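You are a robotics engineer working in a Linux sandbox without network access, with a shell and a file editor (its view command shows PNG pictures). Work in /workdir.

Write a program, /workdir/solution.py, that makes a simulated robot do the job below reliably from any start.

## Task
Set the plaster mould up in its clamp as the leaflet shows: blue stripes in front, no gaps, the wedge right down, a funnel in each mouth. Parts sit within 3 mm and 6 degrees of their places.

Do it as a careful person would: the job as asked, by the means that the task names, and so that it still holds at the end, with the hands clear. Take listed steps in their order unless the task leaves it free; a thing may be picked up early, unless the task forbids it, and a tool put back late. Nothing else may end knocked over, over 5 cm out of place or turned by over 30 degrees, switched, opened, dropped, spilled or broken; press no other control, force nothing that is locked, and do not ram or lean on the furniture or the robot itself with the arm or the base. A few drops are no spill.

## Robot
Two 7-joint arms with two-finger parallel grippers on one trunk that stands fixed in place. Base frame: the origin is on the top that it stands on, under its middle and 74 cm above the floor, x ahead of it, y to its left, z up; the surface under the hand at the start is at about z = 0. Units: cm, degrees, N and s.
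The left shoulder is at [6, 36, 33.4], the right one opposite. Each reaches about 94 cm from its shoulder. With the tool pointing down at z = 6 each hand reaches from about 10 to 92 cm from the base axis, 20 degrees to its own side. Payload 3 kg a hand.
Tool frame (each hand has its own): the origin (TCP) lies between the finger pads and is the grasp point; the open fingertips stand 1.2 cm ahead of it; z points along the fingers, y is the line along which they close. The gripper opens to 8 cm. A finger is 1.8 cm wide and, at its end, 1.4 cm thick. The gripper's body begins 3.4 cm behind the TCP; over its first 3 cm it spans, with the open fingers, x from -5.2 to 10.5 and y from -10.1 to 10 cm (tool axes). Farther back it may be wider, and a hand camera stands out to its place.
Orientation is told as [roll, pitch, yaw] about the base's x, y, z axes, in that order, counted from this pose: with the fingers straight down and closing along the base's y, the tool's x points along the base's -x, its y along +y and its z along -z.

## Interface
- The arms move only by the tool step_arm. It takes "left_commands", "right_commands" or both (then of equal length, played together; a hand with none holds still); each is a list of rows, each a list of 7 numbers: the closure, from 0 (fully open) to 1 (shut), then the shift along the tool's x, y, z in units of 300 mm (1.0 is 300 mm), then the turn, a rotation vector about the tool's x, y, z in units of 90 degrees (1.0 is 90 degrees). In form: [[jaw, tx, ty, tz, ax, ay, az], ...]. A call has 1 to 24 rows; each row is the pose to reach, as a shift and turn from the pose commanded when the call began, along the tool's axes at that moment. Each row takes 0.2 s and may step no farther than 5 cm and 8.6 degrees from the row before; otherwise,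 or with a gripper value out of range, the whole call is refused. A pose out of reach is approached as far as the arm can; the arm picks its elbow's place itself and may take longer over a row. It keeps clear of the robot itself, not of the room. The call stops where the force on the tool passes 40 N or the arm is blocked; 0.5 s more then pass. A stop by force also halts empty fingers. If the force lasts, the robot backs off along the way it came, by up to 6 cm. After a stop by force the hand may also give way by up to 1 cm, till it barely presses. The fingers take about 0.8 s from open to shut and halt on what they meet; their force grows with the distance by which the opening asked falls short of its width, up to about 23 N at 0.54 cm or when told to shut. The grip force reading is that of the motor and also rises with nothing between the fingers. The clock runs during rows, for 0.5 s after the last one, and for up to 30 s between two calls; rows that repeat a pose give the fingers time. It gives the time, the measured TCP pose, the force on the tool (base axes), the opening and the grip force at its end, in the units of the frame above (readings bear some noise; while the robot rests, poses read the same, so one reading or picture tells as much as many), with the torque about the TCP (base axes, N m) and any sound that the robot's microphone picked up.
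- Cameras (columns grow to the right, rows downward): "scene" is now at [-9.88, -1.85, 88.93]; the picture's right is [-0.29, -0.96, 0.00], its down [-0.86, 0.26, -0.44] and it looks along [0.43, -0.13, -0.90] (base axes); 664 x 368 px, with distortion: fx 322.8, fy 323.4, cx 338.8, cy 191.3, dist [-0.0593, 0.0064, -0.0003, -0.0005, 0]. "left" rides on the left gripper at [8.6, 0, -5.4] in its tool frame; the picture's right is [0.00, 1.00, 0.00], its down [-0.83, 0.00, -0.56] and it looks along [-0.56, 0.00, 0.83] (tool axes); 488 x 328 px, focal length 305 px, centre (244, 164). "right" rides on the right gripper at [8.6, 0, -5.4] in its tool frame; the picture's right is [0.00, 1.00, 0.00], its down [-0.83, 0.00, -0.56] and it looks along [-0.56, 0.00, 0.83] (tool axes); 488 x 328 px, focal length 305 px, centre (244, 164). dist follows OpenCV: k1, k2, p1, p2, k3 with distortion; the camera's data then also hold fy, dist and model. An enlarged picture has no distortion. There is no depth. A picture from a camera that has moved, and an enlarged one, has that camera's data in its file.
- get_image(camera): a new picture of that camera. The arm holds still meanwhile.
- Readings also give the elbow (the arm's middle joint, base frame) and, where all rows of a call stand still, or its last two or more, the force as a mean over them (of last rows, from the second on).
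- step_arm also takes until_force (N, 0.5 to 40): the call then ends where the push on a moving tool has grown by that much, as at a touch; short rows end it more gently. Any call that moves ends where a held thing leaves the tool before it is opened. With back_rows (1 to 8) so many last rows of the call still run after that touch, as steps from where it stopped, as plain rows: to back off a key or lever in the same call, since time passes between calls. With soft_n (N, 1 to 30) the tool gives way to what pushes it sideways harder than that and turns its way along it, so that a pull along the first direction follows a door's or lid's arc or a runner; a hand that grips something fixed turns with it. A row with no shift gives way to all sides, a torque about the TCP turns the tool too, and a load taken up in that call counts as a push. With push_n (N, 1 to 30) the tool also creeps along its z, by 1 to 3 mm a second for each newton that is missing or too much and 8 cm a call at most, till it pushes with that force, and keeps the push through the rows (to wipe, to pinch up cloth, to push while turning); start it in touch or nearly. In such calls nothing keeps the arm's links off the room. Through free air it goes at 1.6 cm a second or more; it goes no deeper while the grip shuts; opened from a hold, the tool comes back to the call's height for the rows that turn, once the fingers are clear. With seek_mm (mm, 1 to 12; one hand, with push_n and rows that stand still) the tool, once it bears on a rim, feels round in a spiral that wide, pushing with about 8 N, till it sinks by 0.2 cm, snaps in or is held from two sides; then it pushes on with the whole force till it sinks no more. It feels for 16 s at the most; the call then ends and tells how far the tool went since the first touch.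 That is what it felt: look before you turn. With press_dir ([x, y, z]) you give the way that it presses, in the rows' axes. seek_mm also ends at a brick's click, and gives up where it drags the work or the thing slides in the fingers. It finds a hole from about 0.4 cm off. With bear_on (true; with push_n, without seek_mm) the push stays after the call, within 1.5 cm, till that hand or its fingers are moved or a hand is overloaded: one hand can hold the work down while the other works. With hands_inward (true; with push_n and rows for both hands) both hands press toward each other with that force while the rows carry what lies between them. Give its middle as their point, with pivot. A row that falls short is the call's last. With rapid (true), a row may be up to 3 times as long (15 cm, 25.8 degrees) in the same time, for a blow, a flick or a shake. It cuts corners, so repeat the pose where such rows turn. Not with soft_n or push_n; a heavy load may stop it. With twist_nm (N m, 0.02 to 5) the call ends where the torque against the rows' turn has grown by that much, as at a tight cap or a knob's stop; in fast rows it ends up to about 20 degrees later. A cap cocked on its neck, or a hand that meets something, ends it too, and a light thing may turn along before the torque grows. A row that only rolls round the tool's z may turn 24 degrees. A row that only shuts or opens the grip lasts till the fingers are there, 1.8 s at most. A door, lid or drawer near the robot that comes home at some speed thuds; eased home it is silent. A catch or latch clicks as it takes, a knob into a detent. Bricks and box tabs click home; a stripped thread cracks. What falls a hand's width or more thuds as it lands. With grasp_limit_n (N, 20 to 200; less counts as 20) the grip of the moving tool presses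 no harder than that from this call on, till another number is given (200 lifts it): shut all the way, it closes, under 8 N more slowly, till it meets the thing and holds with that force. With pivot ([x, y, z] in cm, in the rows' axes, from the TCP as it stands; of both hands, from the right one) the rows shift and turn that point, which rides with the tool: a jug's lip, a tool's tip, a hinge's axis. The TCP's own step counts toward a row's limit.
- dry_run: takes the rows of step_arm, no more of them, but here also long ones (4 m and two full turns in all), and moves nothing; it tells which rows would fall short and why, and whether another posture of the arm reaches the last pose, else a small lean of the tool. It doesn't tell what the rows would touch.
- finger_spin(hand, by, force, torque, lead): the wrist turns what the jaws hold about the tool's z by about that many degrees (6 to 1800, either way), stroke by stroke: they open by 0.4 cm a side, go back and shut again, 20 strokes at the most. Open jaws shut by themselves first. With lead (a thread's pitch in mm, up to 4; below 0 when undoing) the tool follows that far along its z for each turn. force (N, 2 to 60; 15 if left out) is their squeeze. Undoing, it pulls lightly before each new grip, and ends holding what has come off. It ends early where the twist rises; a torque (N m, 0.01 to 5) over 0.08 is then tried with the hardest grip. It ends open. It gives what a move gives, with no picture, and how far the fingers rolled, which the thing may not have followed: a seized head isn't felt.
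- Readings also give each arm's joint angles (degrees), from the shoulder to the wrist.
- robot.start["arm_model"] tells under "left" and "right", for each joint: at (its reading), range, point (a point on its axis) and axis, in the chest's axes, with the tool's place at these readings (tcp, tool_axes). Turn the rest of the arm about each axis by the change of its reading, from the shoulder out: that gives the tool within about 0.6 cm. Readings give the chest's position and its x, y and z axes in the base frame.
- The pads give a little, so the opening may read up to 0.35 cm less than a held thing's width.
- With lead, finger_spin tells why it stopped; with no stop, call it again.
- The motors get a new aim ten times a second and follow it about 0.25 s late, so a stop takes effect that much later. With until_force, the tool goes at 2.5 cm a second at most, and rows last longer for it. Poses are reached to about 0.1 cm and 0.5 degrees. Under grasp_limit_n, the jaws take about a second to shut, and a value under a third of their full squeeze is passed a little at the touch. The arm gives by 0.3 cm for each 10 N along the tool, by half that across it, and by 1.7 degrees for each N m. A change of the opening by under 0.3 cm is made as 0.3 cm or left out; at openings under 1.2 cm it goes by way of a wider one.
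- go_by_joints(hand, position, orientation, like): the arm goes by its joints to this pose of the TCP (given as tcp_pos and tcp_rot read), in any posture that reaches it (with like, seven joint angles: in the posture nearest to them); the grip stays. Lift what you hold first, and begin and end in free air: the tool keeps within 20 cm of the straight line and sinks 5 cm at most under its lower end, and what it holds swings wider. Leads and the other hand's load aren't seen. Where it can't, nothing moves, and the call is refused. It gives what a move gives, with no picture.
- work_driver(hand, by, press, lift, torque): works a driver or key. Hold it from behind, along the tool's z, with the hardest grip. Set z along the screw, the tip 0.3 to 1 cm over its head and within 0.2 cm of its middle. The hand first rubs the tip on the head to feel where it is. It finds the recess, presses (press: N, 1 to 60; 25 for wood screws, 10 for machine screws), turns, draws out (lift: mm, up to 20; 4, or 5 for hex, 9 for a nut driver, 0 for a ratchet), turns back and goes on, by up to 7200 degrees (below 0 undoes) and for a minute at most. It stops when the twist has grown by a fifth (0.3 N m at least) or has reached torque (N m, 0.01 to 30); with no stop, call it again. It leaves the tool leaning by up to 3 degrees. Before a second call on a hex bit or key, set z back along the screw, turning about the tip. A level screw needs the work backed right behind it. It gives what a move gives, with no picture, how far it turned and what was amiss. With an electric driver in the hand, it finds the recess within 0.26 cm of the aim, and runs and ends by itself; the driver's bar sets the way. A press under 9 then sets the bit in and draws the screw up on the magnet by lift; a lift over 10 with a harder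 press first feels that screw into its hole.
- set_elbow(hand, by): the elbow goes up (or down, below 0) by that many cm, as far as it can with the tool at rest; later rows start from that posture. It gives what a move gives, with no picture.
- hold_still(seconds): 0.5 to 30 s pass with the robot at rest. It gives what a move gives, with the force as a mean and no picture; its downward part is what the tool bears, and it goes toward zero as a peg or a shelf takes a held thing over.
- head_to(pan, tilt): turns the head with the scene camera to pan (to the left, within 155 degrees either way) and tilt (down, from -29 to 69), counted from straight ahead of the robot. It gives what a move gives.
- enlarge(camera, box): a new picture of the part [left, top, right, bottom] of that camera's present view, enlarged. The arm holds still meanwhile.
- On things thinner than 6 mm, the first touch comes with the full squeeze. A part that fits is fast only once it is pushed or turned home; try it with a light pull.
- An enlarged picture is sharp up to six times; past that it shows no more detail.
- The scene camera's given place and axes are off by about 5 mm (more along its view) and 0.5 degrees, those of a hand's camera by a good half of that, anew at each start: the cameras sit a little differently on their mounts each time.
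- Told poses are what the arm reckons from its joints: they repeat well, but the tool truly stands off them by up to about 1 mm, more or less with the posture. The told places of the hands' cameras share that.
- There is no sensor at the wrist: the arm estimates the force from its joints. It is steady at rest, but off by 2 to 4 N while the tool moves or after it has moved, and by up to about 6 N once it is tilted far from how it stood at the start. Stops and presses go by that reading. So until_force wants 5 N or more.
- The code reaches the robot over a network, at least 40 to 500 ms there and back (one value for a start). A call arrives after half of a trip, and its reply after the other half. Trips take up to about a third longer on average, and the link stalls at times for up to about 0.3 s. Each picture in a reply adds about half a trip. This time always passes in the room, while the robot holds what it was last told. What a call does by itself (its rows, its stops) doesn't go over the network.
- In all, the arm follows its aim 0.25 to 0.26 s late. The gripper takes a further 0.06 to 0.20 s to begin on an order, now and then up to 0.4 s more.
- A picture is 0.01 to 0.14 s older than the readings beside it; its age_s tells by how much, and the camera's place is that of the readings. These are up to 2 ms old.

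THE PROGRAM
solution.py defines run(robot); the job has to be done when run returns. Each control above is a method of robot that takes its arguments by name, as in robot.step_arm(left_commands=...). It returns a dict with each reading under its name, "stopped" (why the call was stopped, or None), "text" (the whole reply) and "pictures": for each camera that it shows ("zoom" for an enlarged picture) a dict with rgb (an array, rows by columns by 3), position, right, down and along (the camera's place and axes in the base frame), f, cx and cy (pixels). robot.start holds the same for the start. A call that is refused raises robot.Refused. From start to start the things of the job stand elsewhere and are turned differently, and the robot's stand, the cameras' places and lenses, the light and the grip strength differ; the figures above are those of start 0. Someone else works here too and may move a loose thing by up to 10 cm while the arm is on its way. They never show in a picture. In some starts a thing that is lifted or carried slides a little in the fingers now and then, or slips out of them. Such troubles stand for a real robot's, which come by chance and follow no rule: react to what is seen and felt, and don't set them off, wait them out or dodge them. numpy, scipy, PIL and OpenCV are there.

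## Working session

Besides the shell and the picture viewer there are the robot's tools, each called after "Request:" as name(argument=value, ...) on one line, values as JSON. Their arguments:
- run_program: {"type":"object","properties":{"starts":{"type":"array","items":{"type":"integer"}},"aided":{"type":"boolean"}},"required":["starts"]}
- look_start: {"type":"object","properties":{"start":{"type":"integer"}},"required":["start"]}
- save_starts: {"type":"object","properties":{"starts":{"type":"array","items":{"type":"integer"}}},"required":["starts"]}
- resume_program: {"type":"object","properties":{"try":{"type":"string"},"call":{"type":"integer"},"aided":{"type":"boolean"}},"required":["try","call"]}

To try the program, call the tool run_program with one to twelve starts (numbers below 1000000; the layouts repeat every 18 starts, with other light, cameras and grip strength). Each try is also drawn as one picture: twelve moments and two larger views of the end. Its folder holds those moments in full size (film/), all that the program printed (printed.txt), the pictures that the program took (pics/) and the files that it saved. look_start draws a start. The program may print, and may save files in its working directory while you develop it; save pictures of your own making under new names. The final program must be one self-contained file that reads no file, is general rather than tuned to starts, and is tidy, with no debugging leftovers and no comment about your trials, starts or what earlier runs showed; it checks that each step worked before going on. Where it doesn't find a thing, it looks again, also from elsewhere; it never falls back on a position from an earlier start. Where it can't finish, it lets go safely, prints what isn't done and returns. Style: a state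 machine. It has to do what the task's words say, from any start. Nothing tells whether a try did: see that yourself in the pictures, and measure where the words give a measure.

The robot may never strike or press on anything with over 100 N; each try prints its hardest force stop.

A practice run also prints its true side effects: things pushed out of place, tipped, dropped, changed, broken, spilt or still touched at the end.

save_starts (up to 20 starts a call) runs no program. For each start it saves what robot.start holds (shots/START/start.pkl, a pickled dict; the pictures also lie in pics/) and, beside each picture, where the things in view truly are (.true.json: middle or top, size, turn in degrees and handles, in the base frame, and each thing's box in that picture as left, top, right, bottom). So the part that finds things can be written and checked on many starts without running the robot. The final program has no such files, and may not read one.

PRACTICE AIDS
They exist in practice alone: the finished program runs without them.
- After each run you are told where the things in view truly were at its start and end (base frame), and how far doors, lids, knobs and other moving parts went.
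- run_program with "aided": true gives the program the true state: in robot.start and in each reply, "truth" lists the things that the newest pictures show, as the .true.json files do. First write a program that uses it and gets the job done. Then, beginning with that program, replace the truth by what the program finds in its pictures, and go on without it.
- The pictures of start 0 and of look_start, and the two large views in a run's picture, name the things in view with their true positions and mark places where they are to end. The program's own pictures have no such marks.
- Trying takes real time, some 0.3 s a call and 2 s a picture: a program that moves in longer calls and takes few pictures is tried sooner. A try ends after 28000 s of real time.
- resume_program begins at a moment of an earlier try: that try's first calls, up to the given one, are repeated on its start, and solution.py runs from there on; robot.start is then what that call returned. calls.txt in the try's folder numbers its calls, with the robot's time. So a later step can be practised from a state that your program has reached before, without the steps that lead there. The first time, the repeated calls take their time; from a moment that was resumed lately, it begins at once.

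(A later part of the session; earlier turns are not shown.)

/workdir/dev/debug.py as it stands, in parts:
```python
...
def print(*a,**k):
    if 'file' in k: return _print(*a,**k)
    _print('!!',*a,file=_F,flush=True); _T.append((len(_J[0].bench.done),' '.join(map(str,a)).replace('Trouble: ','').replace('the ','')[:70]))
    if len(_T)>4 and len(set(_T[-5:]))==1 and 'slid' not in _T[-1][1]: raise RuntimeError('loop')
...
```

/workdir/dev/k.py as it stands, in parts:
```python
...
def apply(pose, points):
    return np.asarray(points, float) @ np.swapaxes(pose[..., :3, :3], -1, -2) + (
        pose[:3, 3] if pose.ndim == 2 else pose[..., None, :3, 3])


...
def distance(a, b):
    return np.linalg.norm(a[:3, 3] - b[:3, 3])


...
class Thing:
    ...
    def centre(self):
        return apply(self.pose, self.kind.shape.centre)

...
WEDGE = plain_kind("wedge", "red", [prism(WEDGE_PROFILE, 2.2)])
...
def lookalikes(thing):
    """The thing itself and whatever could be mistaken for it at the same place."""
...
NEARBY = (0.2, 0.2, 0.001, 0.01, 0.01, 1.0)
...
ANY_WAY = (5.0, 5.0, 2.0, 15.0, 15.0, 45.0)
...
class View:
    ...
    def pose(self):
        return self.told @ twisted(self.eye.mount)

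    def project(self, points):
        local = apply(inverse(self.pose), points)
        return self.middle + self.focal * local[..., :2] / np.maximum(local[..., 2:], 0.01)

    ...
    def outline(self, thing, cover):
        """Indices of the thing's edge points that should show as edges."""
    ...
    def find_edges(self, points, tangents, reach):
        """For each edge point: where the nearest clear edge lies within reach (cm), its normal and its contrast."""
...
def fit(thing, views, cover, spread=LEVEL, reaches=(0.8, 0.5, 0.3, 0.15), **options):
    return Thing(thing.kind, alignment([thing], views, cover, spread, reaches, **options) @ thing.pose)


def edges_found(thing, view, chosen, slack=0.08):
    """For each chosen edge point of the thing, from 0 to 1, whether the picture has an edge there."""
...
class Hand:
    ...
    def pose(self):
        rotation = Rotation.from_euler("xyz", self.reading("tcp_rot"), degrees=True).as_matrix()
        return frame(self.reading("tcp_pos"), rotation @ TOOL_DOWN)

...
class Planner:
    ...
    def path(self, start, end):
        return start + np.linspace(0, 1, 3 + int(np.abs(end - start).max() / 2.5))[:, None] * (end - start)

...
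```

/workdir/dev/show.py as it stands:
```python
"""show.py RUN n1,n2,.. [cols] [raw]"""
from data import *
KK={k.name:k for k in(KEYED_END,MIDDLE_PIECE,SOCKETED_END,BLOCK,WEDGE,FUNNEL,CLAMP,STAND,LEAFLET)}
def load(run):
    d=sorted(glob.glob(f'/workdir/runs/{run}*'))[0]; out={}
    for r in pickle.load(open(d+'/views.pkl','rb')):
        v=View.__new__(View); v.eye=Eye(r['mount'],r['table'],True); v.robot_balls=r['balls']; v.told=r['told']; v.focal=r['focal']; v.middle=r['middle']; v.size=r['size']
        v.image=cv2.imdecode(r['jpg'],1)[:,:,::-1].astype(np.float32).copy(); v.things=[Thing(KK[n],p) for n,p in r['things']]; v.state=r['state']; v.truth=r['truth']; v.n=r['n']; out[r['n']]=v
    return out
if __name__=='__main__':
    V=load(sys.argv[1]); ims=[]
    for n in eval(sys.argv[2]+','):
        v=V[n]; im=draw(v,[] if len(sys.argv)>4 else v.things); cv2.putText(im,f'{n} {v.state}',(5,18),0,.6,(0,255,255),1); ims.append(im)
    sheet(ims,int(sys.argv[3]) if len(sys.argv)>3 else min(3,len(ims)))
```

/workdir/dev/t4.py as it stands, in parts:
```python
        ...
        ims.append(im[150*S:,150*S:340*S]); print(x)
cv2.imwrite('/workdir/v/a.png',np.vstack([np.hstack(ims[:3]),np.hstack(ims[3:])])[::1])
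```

Request:
run_program(starts=[93,102,105,1029,1041,75,109,110,113,114,115], aided=false)

```text
start 93: the program ran to its end; ended at 1419 s after 748 calls; force stops 0; side effects: none; picture: runs/030_start93/film.png
truly, at the start (base frame, cm): keyed mould end middle [24.3, 22.0, 3.9], turned -33.0 degrees; middle mould piece middle [32.5, -29.0, 3.9], turned 159.0 degrees; middle mould piece middle [44.4, 24.0, 3.9], turned 49.0 degrees; middle mould piece middle [45.5, -43.9, 3.9], turned -77.0 degrees; socketed mould end middle [40.9, 9.7, 3.9], turned 60.0 degrees; pressure block middle [49.6, -6.4, 3.5], turned -5.0 degrees; red wedge middle [27.5, -21.4, 5.7], turned -90.0 degrees; slip funnel middle [23.6, 5.6, 2.0], turned 39.0 degrees; slip funnel middle [27.5, -7.1, 2.9], turned -90.0 degrees; slip funnel middle [27.5, -11.7, 2.9], turned -90.0 degrees; slip funnel middle [27.5, -16.3, 2.9], turned -90.0 degrees; leaflet middle [62.9, -6.8, 13.3], turned -88.0 degrees; middle fountain dish middle [48.5, 49.5, 1.3], turned -90.0 degrees; large fountain dish middle [34.5, 44.5, 1.3], turned -90.0 degrees; funnel stand middle [27.5, -11.8, 1.1], turned -90.0 degrees; leaflet middle [64.9, 67.0, 13.3], turned -90.0 degrees
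truly, at the end (base frame, cm): keyed mould end middle [39.5, -1.1, 5.1], turned -90.0 degrees; middle mould piece middle [39.5, -8.9, 5.1], turned -90.0 degrees; middle mould piece middle [39.4, -4.7, 5.1], turned -90.0 degrees; middle mould piece middle [39.5, -13.1, 5.1], turned -90.0 degrees; socketed mould end middle [39.6, -16.5, 5.1], turned -90.0 degrees; pressure block middle [47.3, -13.6, 1.0], turned -142.0 degrees; red wedge middle [27.5, -21.4, 5.7], turned -90.0 degrees; slip funnel middle [23.6, 5.6, 2.0], turned 39.0 degrees; slip funnel middle [27.5, -7.1, 2.9], turned -90.0 degrees; slip funnel middle [27.5, -11.7, 2.9], turned -90.0 degrees; slip funnel middle [27.5, -16.3, 2.9], turned -90.0 degrees; leaflet middle [62.9, -6.8, 13.3], turned -88.0 degrees; funnel stand middle [27.5, -11.8, 1.1], turned -90.0 degrees
LOOP
calls 748 done 5 troubles 9 moves 11 real 2423s 563MB |0:right camera does not make out clamp.x3 |5:pressure block slipped from jaws.x1 |5:pressure block has been moved.x1 |5:there is no way to take pressure block.x5

start 102: the program ran to its end; ended at 1162 s after 555 calls; force stops 0; side effects: none; picture: runs/030_start102/film.png
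truly, at the start (base frame, cm): keyed mould end middle [33.8, 38.1, 3.9], turned 164.0 degrees; middle mould piece middle [48.7, -5.1, 3.9], turned -160.0 degrees; middle mould piece middle [29.5, 19.9, 3.9], turned -62.0 degrees; middle mould piece middle [33.8, -32.7, 3.9], turned -74.0 degrees; socketed mould end middle [13.5, 4.7, 3.9], turned 122.0 degrees; pressure block middle [46.6, -21.1, 3.5], turned -48.0 degrees; red wedge middle [24.6, -21.6, 0.8], turned -138.0 degrees; slip funnel middle [27.5, 7.5, 2.9], turned -90.0 degrees; slip funnel middle [27.5, 2.9, 2.9], turned -90.0 degrees; slip funnel middle [27.5, -1.7, 2.9], turned -90.0 degrees; slip funnel middle [27.5, -6.3, 2.9], turned -90.0 degrees; leaflet middle [64.1, -1.4, 13.3], turned -91.0 degrees; funnel stand middle [27.5, -1.7, 1.1], turned -90.0 degrees; middle fountain dish middle [48.5, 59.5, 1.3], turned -90.0 degrees
truly, at the end (base frame, cm): keyed mould end middle [39.5, 9.0, 5.1], turned -90.0 degrees; middle mould piece middle [39.5, 5.4, 5.1], turned -90.0 degrees; middle mould piece middle [39.4, -3.0, 5.1], turned -90.0 degrees; middle mould piece middle [39.4, 1.2, 5.1], turned -90.0 degrees; socketed mould end middle [39.5, -6.5, 5.1], turned -90.0 degrees; pressure block middle [39.5, -9.0, 4.7], turned -90.0 degrees; red wedge middle [39.4, -11.5, 6.4], turned -90.0 degrees; slip funnel middle [39.5, -5.0, 9.7], turned -151.0 degrees; slip funnel middle [39.5, 3.5, 9.7], turned 151.0 degrees; slip funnel middle [39.4, -0.8, 9.7], turned 11.0 degrees; slip funnel middle [39.5, 7.6, 9.7], turned -112.0 degrees
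calls 555 done 11 troubles 0 moves 13 real 2154s 563MB

start 105: the program ran to its end; ended at 1476 s after 689 calls; force stops 0; side effects: none; picture: runs/030_start105/film.png
truly, at the start (base frame, cm): keyed mould end middle [45.1, 9.8, 3.9], turned 93.0 degrees; middle mould piece middle [4.9, -11.0, 3.9], turned -160.0 degrees; middle mould piece middle [37.3, 29.7, 3.9], turned 174.0 degrees; middle mould piece middle [43.4, -18.9, 3.9], turned -87.0 degrees; socketed mould end middle [38.7, 20.8, 3.9], turned -16.0 degrees; pressure block middle [15.5, -13.4, 3.5], turned 6.0 degrees; red wedge middle [31.8, -27.4, 0.8], turned 41.0 degrees; slip funnel middle [27.0, 16.9, 2.9], turned -101.0 degrees; slip funnel middle [26.2, 12.4, 2.9], turned -101.0 degrees; slip funnel middle [25.3, 7.9, 2.9], turned -101.0 degrees; slip funnel middle [24.5, 3.4, 2.9], turned -101.0 degrees; leaflet middle [60.3, 1.0, 13.3], turned -90.0 degrees; middle fountain dish middle [43.5, 59.5, 1.3], turned -90.0 degrees
truly, at the end (base frame, cm): keyed mould end middle [34.4, 9.0, 5.1], turned -90.0 degrees; middle mould piece middle [34.4, -3.0, 5.1], turned -90.0 degrees; middle mould piece middle [34.4, 1.2, 5.1], turned -90.0 degrees; middle mould piece middle [34.4, 5.4, 5.1], turned -90.0 degrees; socketed mould end middle [34.4, -6.5, 5.1], turned -90.0 degrees; pressure block middle [34.4, -9.1, 4.7], turned -90.0 degrees; red wedge middle [34.5, -11.5, 6.4], turned -90.0 degrees; slip funnel middle [34.4, 7.6, 9.7], turned -162.0 degrees; slip funnel middle [34.4, 3.5, 9.7], turned -138.0 degrees; slip funnel middle [34.4, -5.0, 9.7], turned -19.0 degrees; slip funnel middle [34.5, -0.8, 9.7], turned -51.0 degrees
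calls 689 done 11 troubles 3 moves 16 real 2341s 586MB |1:middle mould piece slid in jaws.x1 |6:wedge slid in jaws.x1 |6:wedge slipped from jaws.x1

start 1029: the program ran to its end; ended at 1533 s after 683 calls; force stops 0; side effects: none; picture: runs/030_start1029/film.png
truly, at the start (base frame, cm): keyed mould end middle [24.3, 22.0, 3.9], turned -33.0 degrees; middle mould piece middle [32.5, -29.0, 3.9], turned 159.0 degrees; middle mould piece middle [44.4, 24.0, 3.9], turned 49.0 degrees; middle mould piece middle [45.5, -43.9, 3.9], turned -77.0 degrees; socketed mould end middle [40.9, 9.7, 3.9], turned 60.0 degrees; pressure block middle [49.6, -6.4, 3.5], turned -5.0 degrees; red wedge middle [27.5, -21.4, 5.7], turned -90.0 degrees; slip funnel middle [23.6, 5.6, 2.0], turned 39.0 degrees; slip funnel middle [27.5, -7.1, 2.9], turned -90.0 degrees; slip funnel middle [27.5, -11.7, 2.9], turned -90.0 degrees; slip funnel middle [27.5, -16.3, 2.9], turned -90.0 degrees; leaflet middle [62.9, -6.8, 13.3], turned -88.0 degrees; middle fountain dish middle [48.5, 49.5, 1.3], turned -90.0 degrees; large fountain dish middle [34.5, 44.5, 1.3], turned -90.0 degrees
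truly, at the end (base frame, cm): keyed mould end middle [39.5, -1.1, 5.1], turned -90.0 degrees; middle mould piece middle [39.5, -13.1, 5.1], turned -90.0 degrees; middle mould piece middle [39.5, -8.9, 5.1], turned -90.0 degrees; middle mould piece middle [39.5, -4.7, 5.1], turned -90.0 degrees; socketed mould end middle [39.5, -16.6, 5.1], turned -90.0 degrees; pressure block middle [39.5, -19.1, 4.7], turned -90.0 degrees; red wedge middle [39.5, -21.5, 6.4], turned -90.0 degrees; slip funnel middle [39.5, -2.5, 9.7], turned -6.0 degrees; slip funnel middle [39.5, -10.9, 9.7], turned -60.0 degrees; slip funnel middle [39.5, -15.1, 9.7], turned -131.0 degrees; slip funnel middle [39.5, -6.7, 9.7], turned -62.0 degrees
calls 683 done 11 troubles 3 moves 11 real 3605s 563MB |4:no socketed mould end is to be seen.x2 |4:keyed mould end is not where it was seen.x1

start 1041: the program ran to its end; ended at 1340 s after 603 calls; force stops 0; side effects: none; picture: runs/030_start1041/film.png
truly, at the start (base frame, cm): keyed mould end middle [45.1, 9.8, 3.9], turned 93.0 degrees; middle mould piece middle [4.9, -11.0, 3.9], turned -160.0 degrees; middle mould piece middle [37.4, 29.7, 3.9], turned 174.0 degrees; middle mould piece middle [43.4, -18.9, 3.9], turned -87.0 degrees; socketed mould end middle [38.7, 20.8, 3.9], turned -16.0 degrees; pressure block middle [15.5, -13.4, 3.5], turned 6.0 degrees; red wedge middle [31.8, -27.4, 0.8], turned 41.0 degrees; slip funnel middle [27.0, 16.9, 2.9], turned -101.0 degrees; slip funnel middle [26.2, 12.4, 2.9], turned -101.0 degrees; slip funnel middle [25.3, 7.9, 2.9], turned -101.0 degrees; slip funnel middle [24.5, 3.3, 2.9], turned -101.0 degrees; leaflet middle [60.3, 1.0, 13.3], turned -90.0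 degrees; funnel stand middle [25.3, 7.8, 1.1], turned -101.0 degrees
truly, at the end (base frame, cm): keyed mould end middle [34.4, 8.9, 5.1], turned -90.0 degrees; middle mould piece middle [34.5, -3.1, 5.1], turned -90.0 degrees; middle mould piece middle [34.5, 5.3, 5.1], turned -90.0 degrees; middle mould piece middle [34.5, 1.1, 5.1], turned -90.0 degrees; socketed mould end middle [34.5, -6.5, 5.1], turned -90.0 degrees; pressure block middle [34.4, -9.0, 4.7], turned -90.0 degrees; red wedge middle [34.6, -11.5, 6.4], turned -90.0 degrees; slip funnel middle [34.4, 7.6, 9.7], turned -5.0 degrees; slip funnel middle [34.5, 3.4, 9.7], turned -130.0 degrees; slip funnel middle [34.6, -5.0, 9.7], turned 7.0 degrees; slip funnel middle [34.6, -0.8, 9.7], turned -51.0 degrees
calls 603 done 11 troubles 1 moves 14 real 2144s 591MB |2:middle mould piece has been moved.x1

start 75: the program ran to its end; ended at 865 s after 455 calls; force stops 0; side effects: none; picture: runs/030_start75/film.png
truly, at the start (base frame, cm): keyed mould end middle [24.3, 22.0, 3.9], turned -33.0 degrees; middle mould piece middle [32.5, -29.0, 3.9], turned 159.0 degrees; middle mould piece middle [44.4, 24.0, 3.9], turned 49.0 degrees; middle mould piece middle [45.5, -43.9, 3.9], turned -77.0 degrees; socketed mould end middle [40.9, 9.7, 3.9], turned 60.0 degrees; pressure block middle [49.6, -6.4, 3.5], turned -5.0 degrees; red wedge middle [27.5, -21.4, 5.7], turned -90.0 degrees; slip funnel middle [23.6, 5.6, 2.0], turned 39.0 degrees; slip funnel middle [27.5, -7.1, 2.9], turned -90.0 degrees; slip funnel middle [27.5, -11.7, 2.9], turned -90.0 degrees; slip funnel middle [27.5, -16.3, 2.9], turned -90.0 degrees; leaflet middle [62.9, -6.8, 13.3], turned -88.0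 degrees; funnel stand middle [27.5, -11.8, 1.1], turned -90.0 degrees; middle fountain dish middle [48.5, 49.5, 1.3], turned -90.0 degrees; large fountain dish middle [34.5, 44.5, 1.3], turned -90.0 degrees
truly, at the end (base frame, cm): keyed mould end middle [39.5, -1.1, 5.1], turned -90.0 degrees; middle mould piece middle [39.5, -8.9, 5.1], turned -90.0 degrees; middle mould piece middle [39.5, -13.1, 5.1], turned -90.0 degrees; middle mould piece middle [39.5, -4.7, 5.1], turned -90.0 degrees; socketed mould end middle [39.5, -16.6, 5.1], turned -90.0 degrees; pressure block middle [39.4, -19.1, 4.7], turned -90.0 degrees; red wedge middle [39.5, -21.5, 6.4], turned -90.0 degrees; slip funnel middle [39.5, -2.4, 9.7], turned 27.0 degrees; slip funnel middle [39.5, -10.9, 9.7], turned -124.0 degrees; slip funnel middle [39.4, -15.1, 9.7], turned 167.0 degrees; slip funnel middle [39.5, -6.7, 9.7], turned -35.0 degrees
calls 455 done 11 troubles 0 moves 11 real 1418s 564MB

start 109: the program ran to its end; ended at 1217 s after 528 calls; force stops 0; side effects: none; picture: runs/030_start109/film.png
truly, at the start (base frame, cm): keyed mould end middle [15.5, -5.4, 3.9], turned 35.0 degrees; middle mould piece middle [31.7, -32.8, 3.9], turned 130.0 degrees; middle mould piece middle [35.4, 22.2, 3.9], turned 25.0 degrees; middle mould piece middle [40.1, -37.0, 3.9], turned 99.0 degrees; socketed mould end middle [20.2, 26.1, 3.9], turned -2.0 degrees; pressure block middle [50.0, -34.8, 3.5], turned 111.0 degrees; red wedge middle [25.3, -24.0, 0.8], turned -178.0 degrees; slip funnel middle [25.8, 11.7, 2.0], turned 5.0 degrees; slip funnel middle [27.5, -2.1, 2.9], turned -90.0 degrees; slip funnel middle [27.5, -6.7, 2.9], turned -90.0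 degrees; slip funnel middle [27.5, -11.3, 2.9], turned -90.0 degrees; leaflet middle [55.8, -4.0, 13.3], turned -85.0 degrees; middle fountain dish middle [48.5, 54.5, 1.3], turned -90.0 degrees; large fountain dish middle [34.5, 49.5, 1.3], turned -90.0 degrees
truly, at the end (base frame, cm): keyed mould end middle [39.5, 4.0, 5.1], turned -90.0 degrees; middle mould piece middle [39.5, -3.8, 5.1], turned -90.0 degrees; middle mould piece middle [39.4, 0.4, 5.1], turned -90.0 degrees; middle mould piece middle [39.5, -8.1, 5.1], turned -90.0 degrees; socketed mould end middle [39.5, -11.5, 5.1], turned -90.0 degrees; pressure block middle [39.5, -14.0, 4.7], turned 90.0 degrees; red wedge middle [39.6, -16.5, 6.4], turned -90.0 degrees; slip funnel middle [39.4, 2.6, 9.7], turned -7.0 degrees; slip funnel middle [39.5, -10.1, 9.7], turned -166.0 degrees; slip funnel middle [39.5, -5.9, 9.7], turned -66.0 degrees; slip funnel middle [39.5, -1.6, 9.7], turned -50.0 degrees
calls 528 done 11 troubles 0 moves 13 real 2190s 564MB

start 110: the program ran to its end; ended at 1002 s after 504 calls; force stops 0; side effects: none; picture: runs/030_start110/film.png
truly, at the start (base frame, cm): keyed mould end middle [24.8, 24.3, 3.9], turned -155.0 degrees; middle mould piece middle [17.5, -21.7, 3.9], turned 170.0 degrees; middle mould piece middle [27.3, 33.1, 3.9], turned 73.0 degrees; middle mould piece middle [44.4, -31.9, 3.9], turned -137.0 degrees; socketed mould end middle [46.1, 20.3, 3.9], turned -1.0 degrees; pressure block middle [45.4, -1.7, 3.5], turned -11.0 degrees; red wedge middle [30.6, -8.5, 5.7], turned -69.0 degrees; slip funnel middle [23.9, 9.2, 2.9], turned -69.0 degrees; slip funnel middle [25.5, 4.9, 2.9], turned -69.0 degrees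; slip funnel middle [27.1, 0.6, 2.9], turned -69.0 degrees; slip funnel middle [28.8, -3.7, 2.9], turned -69.0 degrees; leaflet middle [61.0, 6.6, 13.3], turned -87.0 degrees; middle fountain dish middle [48.5, 64.5, 1.3], turned -90.0 degrees; large fountain dish middle [34.5, 59.5, 1.3], turned -90.0 degrees; bud spout middle [26.5, 68.0, 1.9], turned 90.0 degrees; funnel stand middle [27.2, 0.5, 1.1], turned -69.0 degrees
truly, at the end (base frame, cm): keyed mould end middle [39.5, 13.9, 5.1], turned -90.0 degrees; middle mould piece middle [39.5, 1.9, 5.1], turned -90.0 degrees; middle mould piece middle [39.5, 6.1, 5.1], turned -90.0 degrees; middle mould piece middle [39.5, 10.3, 5.1], turned -90.0 degrees; socketed mould end middle [39.5, -1.5, 5.1], turned -90.0 degrees; pressure block middle [39.5, -4.0, 4.7], turned -90.0 degrees; red wedge middle [39.5, -6.5, 6.4], turned -90.0 degrees; slip funnel middle [39.5, 0.0, 9.7], turned -120.0 degrees; slip funnel middle [39.5, 12.6, 9.7], turned -17.0 degrees; slip funnel middle [39.5, 8.3, 9.7], turned -129.0 degrees; slip funnel middle [39.5, 4.1, 9.7], turned -141.0 degrees
calls 504 done 11 troubles 0 moves 12 real 1801s 563MB

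start 113: the program ran to its end; ended at 1133 s after 574 calls; force stops 0; side effects: none; picture: runs/030_start113/film.png
truly, at the start (base frame, cm): keyed mould end middle [45.9, 19.8, 3.9], turned -180.0 degrees; middle mould piece middle [16.8, -8.2, 3.9], turned -42.0 degrees; middle mould piece middle [49.7, 4.3, 3.9], turned -170.0 degrees; middle mould piece middle [47.7, -27.5, 3.9], turned -60.0 degrees; socketed mould end middle [49.6, -6.3, 3.9], turned 42.0 degrees; pressure block middle [38.4, -37.9, 3.5], turned 58.0 degrees; red wedge middle [30.8, -25.4, 0.8], turned 138.0 degrees; slip funnel middle [31.2, 11.3, 2.9], turned -96.0 degrees; slip funnel middle [30.7, 6.7, 2.9], turned -96.0 degrees; slip funnel middle [30.2, 2.1, 2.9], turned -96.0 degrees; slip funnel middle [29.7, -2.4, 2.9], turned -96.0 degrees; leaflet middle [64.3, 1.6, 13.3], turned -91.0 degrees; funnel stand middle [30.2, 2.1, 1.1], turned -96.0 degrees
truly, at the end (base frame, cm): keyed mould end middle [39.4, 3.9, 5.1], turned -90.0 degrees; middle mould piece middle [39.5, -8.1, 5.1], turned -90.0 degrees; middle mould piece middle [39.5, 0.3, 5.1], turned -90.0 degrees; middle mould piece middle [39.5, -3.9, 5.1], turned -90.0 degrees; socketed mould end middle [39.5, -11.5, 5.1], turned -90.0 degrees; pressure block middle [39.6, -14.0, 4.7], turned -90.0 degrees; red wedge middle [39.6, -16.5, 6.4], turned -90.0 degrees; slip funnel middle [39.4, 2.6, 9.7], turned 133.0 degrees; slip funnel middle [39.5, -1.6, 9.7], turned -122.0 degrees; slip funnel middle [39.5, -5.8, 9.7], turned -43.0 degrees; slip funnel middle [39.5, -10.1, 9.7], turned -172.0 degrees
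calls 574 done 11 troubles 1 moves 14 real 1894s 583MB |2:middle mould piece has been moved.x1

start 114: the program ran to its end; ended at 1531 s after 784 calls; force stops 0; side effects: none; picture: runs/030_start114/film.png
truly, at the start (base frame, cm): keyed mould end middle [33.1, 15.3, 3.9], turned 29.0 degrees; middle mould piece middle [16.6, -17.9, 3.9], turned 76.0 degrees; middle mould piece middle [44.9, 28.7, 3.9], turned 30.0 degrees; middle mould piece middle [31.6, -35.2, 3.9], turned 13.0 degrees; socketed mould end middle [34.7, 25.7, 3.9], turned -151.0 degrees; pressure block middle [24.2, -46.4, 3.5], turned 152.0 degrees; red wedge middle [26.8, -24.4, 0.8], turned 52.0 degrees; slip funnel middle [24.9, 5.2, 2.9], turned -77.0 degrees; slip funnel middle [26.0, 0.7, 2.9], turned -77.0 degrees; slip funnel middle [27.0, -3.8, 2.9], turned -77.0 degrees; slip funnel middle [28.1, -8.3, 2.9], turned -77.0 degrees; leaflet middle [61.5, -18.4, 13.3], turned -100.0 degrees; middle fountain dish middle [48.5, 54.5, 1.3], turned -90.0 degrees; large fountain dish middle [34.5, 49.5, 1.3], turned -90.0 degrees; funnel stand middle [27.0, -3.8, 1.1], turned -77.0 degrees
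truly, at the end (base frame, cm): keyed mould end middle [39.6, 4.0, 5.1], turned -90.0 degrees; middle mould piece middle [39.5, -8.0, 5.1], turned -90.0 degrees; middle mould piece middle [39.6, 0.4, 5.1], turned -90.0 degrees; middle mould piece middle [39.6, -3.8, 5.1], turned -90.0 degrees; socketed mould end middle [39.5, -11.5, 5.1], turned -90.0 degrees; pressure block middle [39.6, -14.0, 4.7], turned 90.0 degrees; red wedge middle [39.6, -15.8, 6.5], turned 90.0 degrees; slip funnel middle [39.6, 2.7, 9.7], turned -78.0 degrees; slip funnel middle [39.6, -1.5, 9.7], turned -128.0 degrees; slip funnel middle [39.6, -5.8, 9.7], turned 42.0 degrees; slip funnel middle [39.6, -9.9, 9.7], turned -119.0 degrees
calls 784 done 11 troubles 6 moves 18 real 2427s 563MB |0:keyed mould end slid in jaws.x1 |1:middle mould piece slid in jaws.x2 |1:middle mould piece slipped from jaws.x1 |6:wedge slipped from jaws.x2

start 115: the program ran to its end; ended at 1785 s after 849 calls; force stops 0; side effects: none; picture: runs/030_start115/film.png
truly, at the start (base frame, cm): keyed mould end middle [36.8, 12.5, 3.9], turned -173.0 degrees; middle mould piece middle [24.5, -3.4, 3.9], turned 9.0 degrees; middle mould piece middle [48.4, 4.0, 3.9], turned 44.0 degrees; middle mould piece middle [20.2, -38.8, 3.9], turned -8.0 degrees; socketed mould end middle [28.5, 24.8, 3.9], turned -97.0 degrees; pressure block middle [50.1, -26.0, 3.5], turned -106.0 degrees; red wedge middle [30.9, -35.0, 5.7], turned -87.0 degrees; slip funnel middle [29.6, 9.4, 2.0], turned -25.0 degrees; slip funnel middle [30.3, -20.8, 2.9], turned -87.0 degrees; slip funnel middle [30.5, -25.4, 2.9], turned -87.0 degrees; slip funnel middle [30.7, -30.0, 2.9], turned -87.0 degrees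; leaflet middle [64.8, -7.2, 13.3], turned -90.0 degrees; funnel stand middle [30.5, -25.4, 1.1], turned -87.0 degrees
truly, at the end (base frame, cm): keyed mould end middle [39.5, -1.0, 5.1], turned -90.0 degrees; middle mould piece middle [39.4, -4.6, 5.1], turned -90.0 degrees; middle mould piece middle [39.5, -13.1, 5.1], turned -90.0 degrees; middle mould piece middle [39.5, -8.9, 5.1], turned -90.0 degrees; socketed mould end middle [39.5, -16.5, 5.1], turned -90.0 degrees; pressure block middle [39.6, -19.0, 4.7], turned -90.0 degrees; red wedge middle [39.5, -21.5, 6.4], turned -90.0 degrees; slip funnel middle [39.5, -15.1, 9.7], turned 70.0 degrees; slip funnel middle [39.5, -10.9, 9.7], turned -45.0 degrees; slip funnel middle [39.5, -6.7, 9.7], turned -66.0 degrees; slip funnel middle [39.5, -2.4, 9.7], turned 72.0 degrees
calls 849 done 11 troubles 5 moves 20 real 2680s 563MB |2:middle mould piece slipped from jaws.x2 |3:middle mould piece cannot be pushed.x2 |4:socketed mould end slid in jaws.x1
```

```bash
cd /workdir/dev; awk '/step6/{s=1} /step7/{exit} s' ../runs/030_start114/log.txt | grep -v ' look F\|  #.* step\|  #.* go_b' | awk '/== survey/{s=1;print} /== choose/{s=0} !s||/^!!|tumbled|wedge/' | cut -c1-150 | sed 's/  */ /g' | grep -v "hold d\|== grip\|== carry\|== recover"
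```

```text
 91s step6 left wedge[ 34.21 -15.96 1.51][ 0. 82.9 142.1] aside[33. 22.] cost3.9 grasp[ 0.28 0. 10.1 ] z[ 0.97 0. -0.26] x[-0.26 0. -0.
== examine #445
 identify wedge margin 11.2
 agreement wedge 0.98
 identify wedge margin 23.5
 agreement wedge 0.98
 wedge[ 34.36 -15.98 1.51][ -1.6 82.9 140.7] 
== choose #453
 50s step6 left wedge[ 34.36 -15.98 1.51][ -1.6 82.9 140.7] aside[33. 22.] cost4.3 grasp[ 0.28 0. 10.1 ] z[ 0.97 0. -0.26] x[-0.26 0. -0.
== approach #453
 wedge[ 34.34 -16.04 1.51][ -1.6 82.9 140.7] 
!! Trouble: the wedge slipped from the jaws.
== survey #475
 wedge[ -9.83 -16.91 1.51][-0. 82.9 89.7]
== choose #500
== examine #500
 identify pressure block margin inf
 agreement pressure block 0.97
 identify pressure block margin inf
 agreement pressure block 0.96
 in_place pressu[19.63 0.06 1.18][ 0. -0.2 -0.7] 0.10 True 
 pressu[19.63 0.06 1.18][ 0. -0.2 -0.7] 
== tick_off #506
== choose #506
 51s step6 right wedge[ -9.86 -16.92 1.46][-0. 82.9 89.7] aside[27. 22.] cost1.9 grasp[0.27 0. 9.3 ] z[ 1. 0. -0.09] x[-0.09 0. -1. ]
== examine #506
 identify wedge margin 7.5
 agreement wedge 0.99
 identify wedge margin 22.9
 agreement wedge 0.99
 wedge[ -9.86 -16.89 1.46][ 3. 82.3 92.5] 
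== choose #512
 47s step6 right wedge[ -9.86 -16.89 1.46][ 3. 82.3 92.5] aside[28. 18.] cost2.0 grasp[0.27 0. 9.3 ] z[ 1. 0. -0.09] x[ 0.09 -0. 1. ]
== approach #512
 wedge[ -9.89 -16.92 1.46][ 3. 82.3 92.5] 
== put_aside #528
== examine #536
 identify wedge margin 19.5
 agreement wedge 0.99
 identify wedge margin 25.8
 agreement wedge 0.99
 wedge[-12.62 -11.1 1.46][ 2. 82.6 137.5] 
== choose #542
 1s step6 left wedge[-12.62 -11.1 1.46][ 2. 82.6 137.5] final[ 40. -15.] cost7.6 grasp[ 0.28 0. 10.1 ] z[ 0.5 0. -0.87] x[-0.87 0. -0
== approach #542
 wedge[-12.55 -11.11 1.46][ 2. 82.6 137.5] 
!! Trouble: the wedge slipped from the jaws.
== survey #564
 wedge[-20.29 -2.72 1.46][ -0. 82.9 140.4]
== choose #589
== examine #589
 identify pressure block margin inf
 agreement pressure block 0.97
 identify pressure block margin inf
 agreement pressure block 0.96
 in_place pressu[19.62 0.06 1.18][-0. -0.1 -0.9] 0.10 True 
 pressu[19.62 0.06 1.18][-0. -0.1 -0.9] 
== tick_off #595
== choose #595
 26s step6 right wedge[-20.31 -2.74 1.48][ -0. 82.9 140.4] aside[25. 22.] cost2.2 grasp[0.27 0. 9.3 ] z[ 1. 0. -0.09] x[-0.09 0. -1. 
== examine #595
 identify wedge margin 4.9
 agreement wedge 1.00
 identify wedge margin 5.7
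 agreement wedge 0.93
 wedge[-20.3 -2.79 0.03][-127.3 -89.9 87.8] 
== choose #601
 1s step6 left wedge[-20.3 -2.79 0.03][-127.3 -89.9 87.8] final[ 40. -15.] cost9.6 grasp[2.45 0. 9.3 ] z[-0.71 0. -0.71] x[ 0.71 0. -0
== approach #601
 wedge[-20.31 -2.79 0.03][-127.2 -89.9 87.7] 
== lower #621
 clamp [39.5 5.58 0.01] -90.03
== release #629
== press #631
== verify #637
 in_place wedge[20.77 0.15 1.45][-0.5 -1.1 -0.1] 0.40 True 
 agreement wedge 0.97
 clamp [39.51 5.57 0.01] -90.03
== tick_off #639
== choose #639
```

```bash
cd /workdir/dev; cat > w1.py <<'E'
from show import *
V=load('030_start114'); ns=[n for n in sorted(V) if 595<n<602 or n in(639,)]+sorted(V)[-2:]; print(ns)
ims=[]
for n in ns:
    v=V[n]; w=[t for t in v.things if t.kind is WEDGE][0]; cover=[t for t in v.things if t is not w]
    for g in lookalikes(w):
        g=fit(g,[v],cover,ANY_WAY,(0.3,0.15)); p=v.project(apply(g.pose,WEDGE.shape.corners)); c=v.project(w.centre[None])[0]
        S=3; x0,y0=np.clip(c-(65,65),0,v.size-130).astype(int); im=cv2.resize(v.image[y0:y0+130,x0:x0+130,::-1].astype('uint8'),None,fx=S,fy=S,interpolation=cv2.INTER_CUBIC)
        ch=v.outline(g,cover); f=edges_found(g,v,ch,.06)
        for q,k in zip(v.project(apply(g.pose,WEDGE.shape.points[ch])),f): cv2.circle(im,tuple(((q-(x0,y0))*S).round().astype(int).tolist()),1,(0,255,0) if k>.5 else (255,0,255),-1)
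        cv2.putText(im,f'{n} {0.3*(2*f-1).sum():.1f}',(5,18),0,.6,(0,255,255),1); ims.append(im)
cv2.imwrite('/workdir/v/a.png',np.vstack([np.hstack(ims[0::2]),np.hstack(ims[1::2])]))
E
python3 w1.py
```

```text
[598, 601, 639, 780, 783]
```

View /workdir/v/a.png

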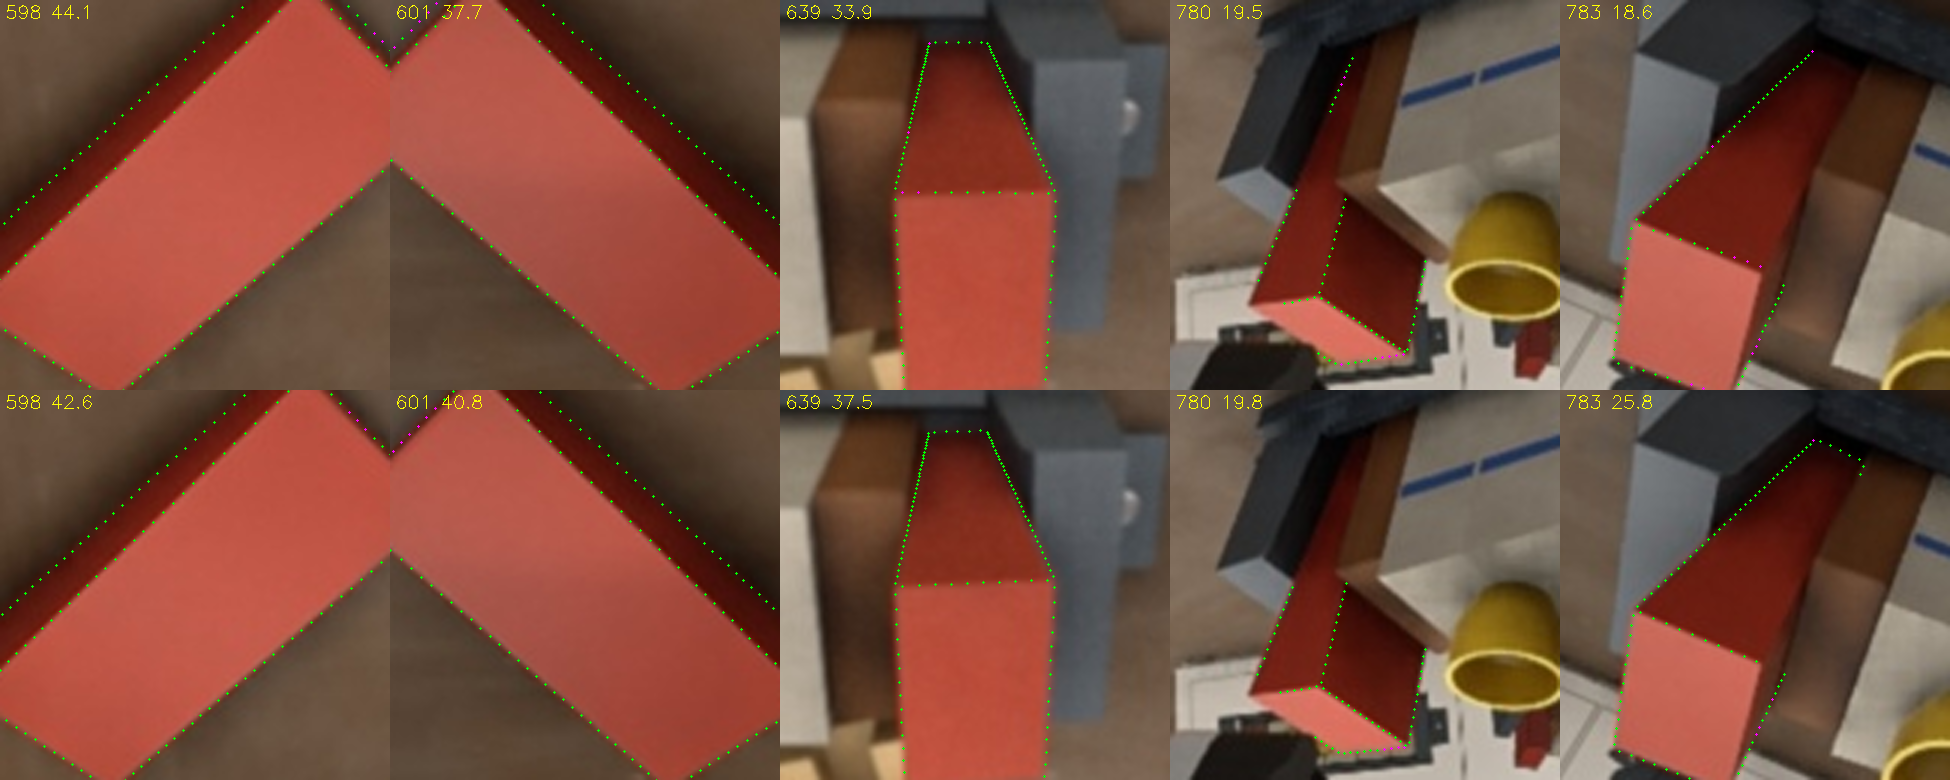

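```bash
cd /workdir/dev; cat > w2.py <<'E'
from show import *
def gather(d):
    run=d.split('/')[-1]; out=[]
    try: V=load(run)
    except Exception: return []
    ns=sorted(V); grp=None
    for n in ns:
        v=V[n]; ws=[t for t in v.things if t.kind is WEDGE]
        if not ws or v.state not in('examine','verify','inspect') or v.size[0]>1000: grp=None; continue
        w=ws[0]; c=v.project(w.centre[None])[0]; dist=np.linalg.norm(v.pose[:3,3]-w.centre)
        aimed=np.abs(c-v.middle).max()<12 if v.state=='examine' else v.state=='inspect' or (dist<22 and abs(c[0]-244)<25 and w.pose[2,3]>1 and w.pose[2,2]>.98)
        if not aimed: grp=None; continue
        if grp is None or grp[1]!=v.state or distance(grp[2].pose,w.pose)>.5: grp=[run,v.state,w,[t for t in v.things if t is not w],[]]; out.append(grp)
        v.image=v.image.astype('uint8'); grp[4].append(v)
    return [(r,s,w.pose,[(t.kind.name,t.pose) for t in c],vs) for r,s,w,c,vs in out]
if __name__=='__main__':
    G=sum((gather(d) for d in sorted(glob.glob('/workdir/runs/0[23][0-9]_start*')) if os.path.exists(d+'/views.pkl') and d[14:17]>='022'),[])
    pickle.dump(G,open('/tmp/wedges.pkl','wb')); print(len(G),Counter(g[1] for g in G))
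E
sed -i '1a import os' w2.py; python3 w2.py; cat > w3.py <<'E'
from show import *
G=pickle.load(open('/tmp/wedges.pkl','rb'))
def misfit(g,v,cover):
    ch=v.outline(g,cover)
    if not len(ch): return 0
    pts=apply(g.pose,WEDGE.shape.points[ch]); px,ac,con,span=v.find_edges(pts,WEDGE.shape.tangents[ch]@g.pose[:3,:3].T,.3)
    m=np.linalg.norm(px-v.project(pts),axis=1); w=np.clip((con-6)/20,0,1)
    return (w*m**2/(m**2+1)).sum()
def one(g):
    r,s,p,c,vs=g; cover=[Thing(KK[n],q) for n,q in c]; w=Thing(WEDGE,p)
    for v in vs: v.image=v.image.astype('float32')
    gs=[fit(x,vs,cover,ANY_WAY,(.3,.15)) for x in lookalikes(w)]; A=[];B=[];C=[]
    for x in gs:
        a=b=c=0
        for v in vs:
            y=fit(x,[v],cover,NEARBY,(.3,.15)); f=edges_found(y,v,v.outline(y,cover),.06); a+=.3*(2*f-1).sum(); b-=misfit(y,v,cover)
            y=fit(x,[v],cover,ANY_WAY,(.3,.15,.1)); c-=misfit(y,v,cover)
        A.append(a);B.append(b);C.append(c)
    return r[:3]+':'+r[9:],s[:2],len(vs),round(float(np.degrees(np.arccos(p[2,2])))),round(A[0]-A[1],1),round(B[0]-B[1],1),round(C[0]-C[1],1)
if __name__=='__main__':
    from multiprocessing import Pool
    with Pool(2) as p: R=p.map(one,G)
    for s in('ex','ve','in'):
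        x=np.array([r[4:] for r in R if r[1]==s]); print(s,len(x),'pct',np.percentile(x,[2,10,50,90],axis=0).round(1).T.tolist())
    for r in R:
        if min(r[4:])<1.5 or '114' in r[0]: print(*r,end=' | ')
E
python3 w3.py
```

```text
95 Counter({'examine': 62, 'inspect': 27, 'verify': 6})
ex 62 pct [[2.6, 5.8, 18.8, 40.4], [1.1, 7.1, 24.2, 51.3], [-6.8, 8.0, 22.6, 42.3]]
ve 6 pct [[0.1, 0.3, 1.9, 6.2], [0.9, 3.2, 10.6, 13.8], [0.7, 3.2, 10.2, 13.7]]
in 27 pct [[-1.1, 2.7, 11.4, 21.1], [-3.6, 5.5, 15.5, 33.4], [-7.3, 1.8, 14.2, 29.7]]
022:7 ex 1 0 0.9 10.4 10.6 | 023:37 ex 2 83 18.7 0.4 -9.7 | 023:37 in 2 0 12.2 2.9 1.3 | 030:105 ve 1 0 0.0 0.3 0.1 | 030:109 in 2 0 12.6 3.9 0.9 | 030:114 ex 2 83 24.7 30.3 22.8 | 030:114 ex 2 82 24.5 26.9 28.0 | 030:114 ex 2 83 26.9 30.0 24.4 | 030:114 ex 2 90 4.8 -22.9 -26.6 | 030:114 in 2 0 -4.9 -10.6 -16.2 | 030:115 ve 1 0 0.6 13.7 13.0 | 
```

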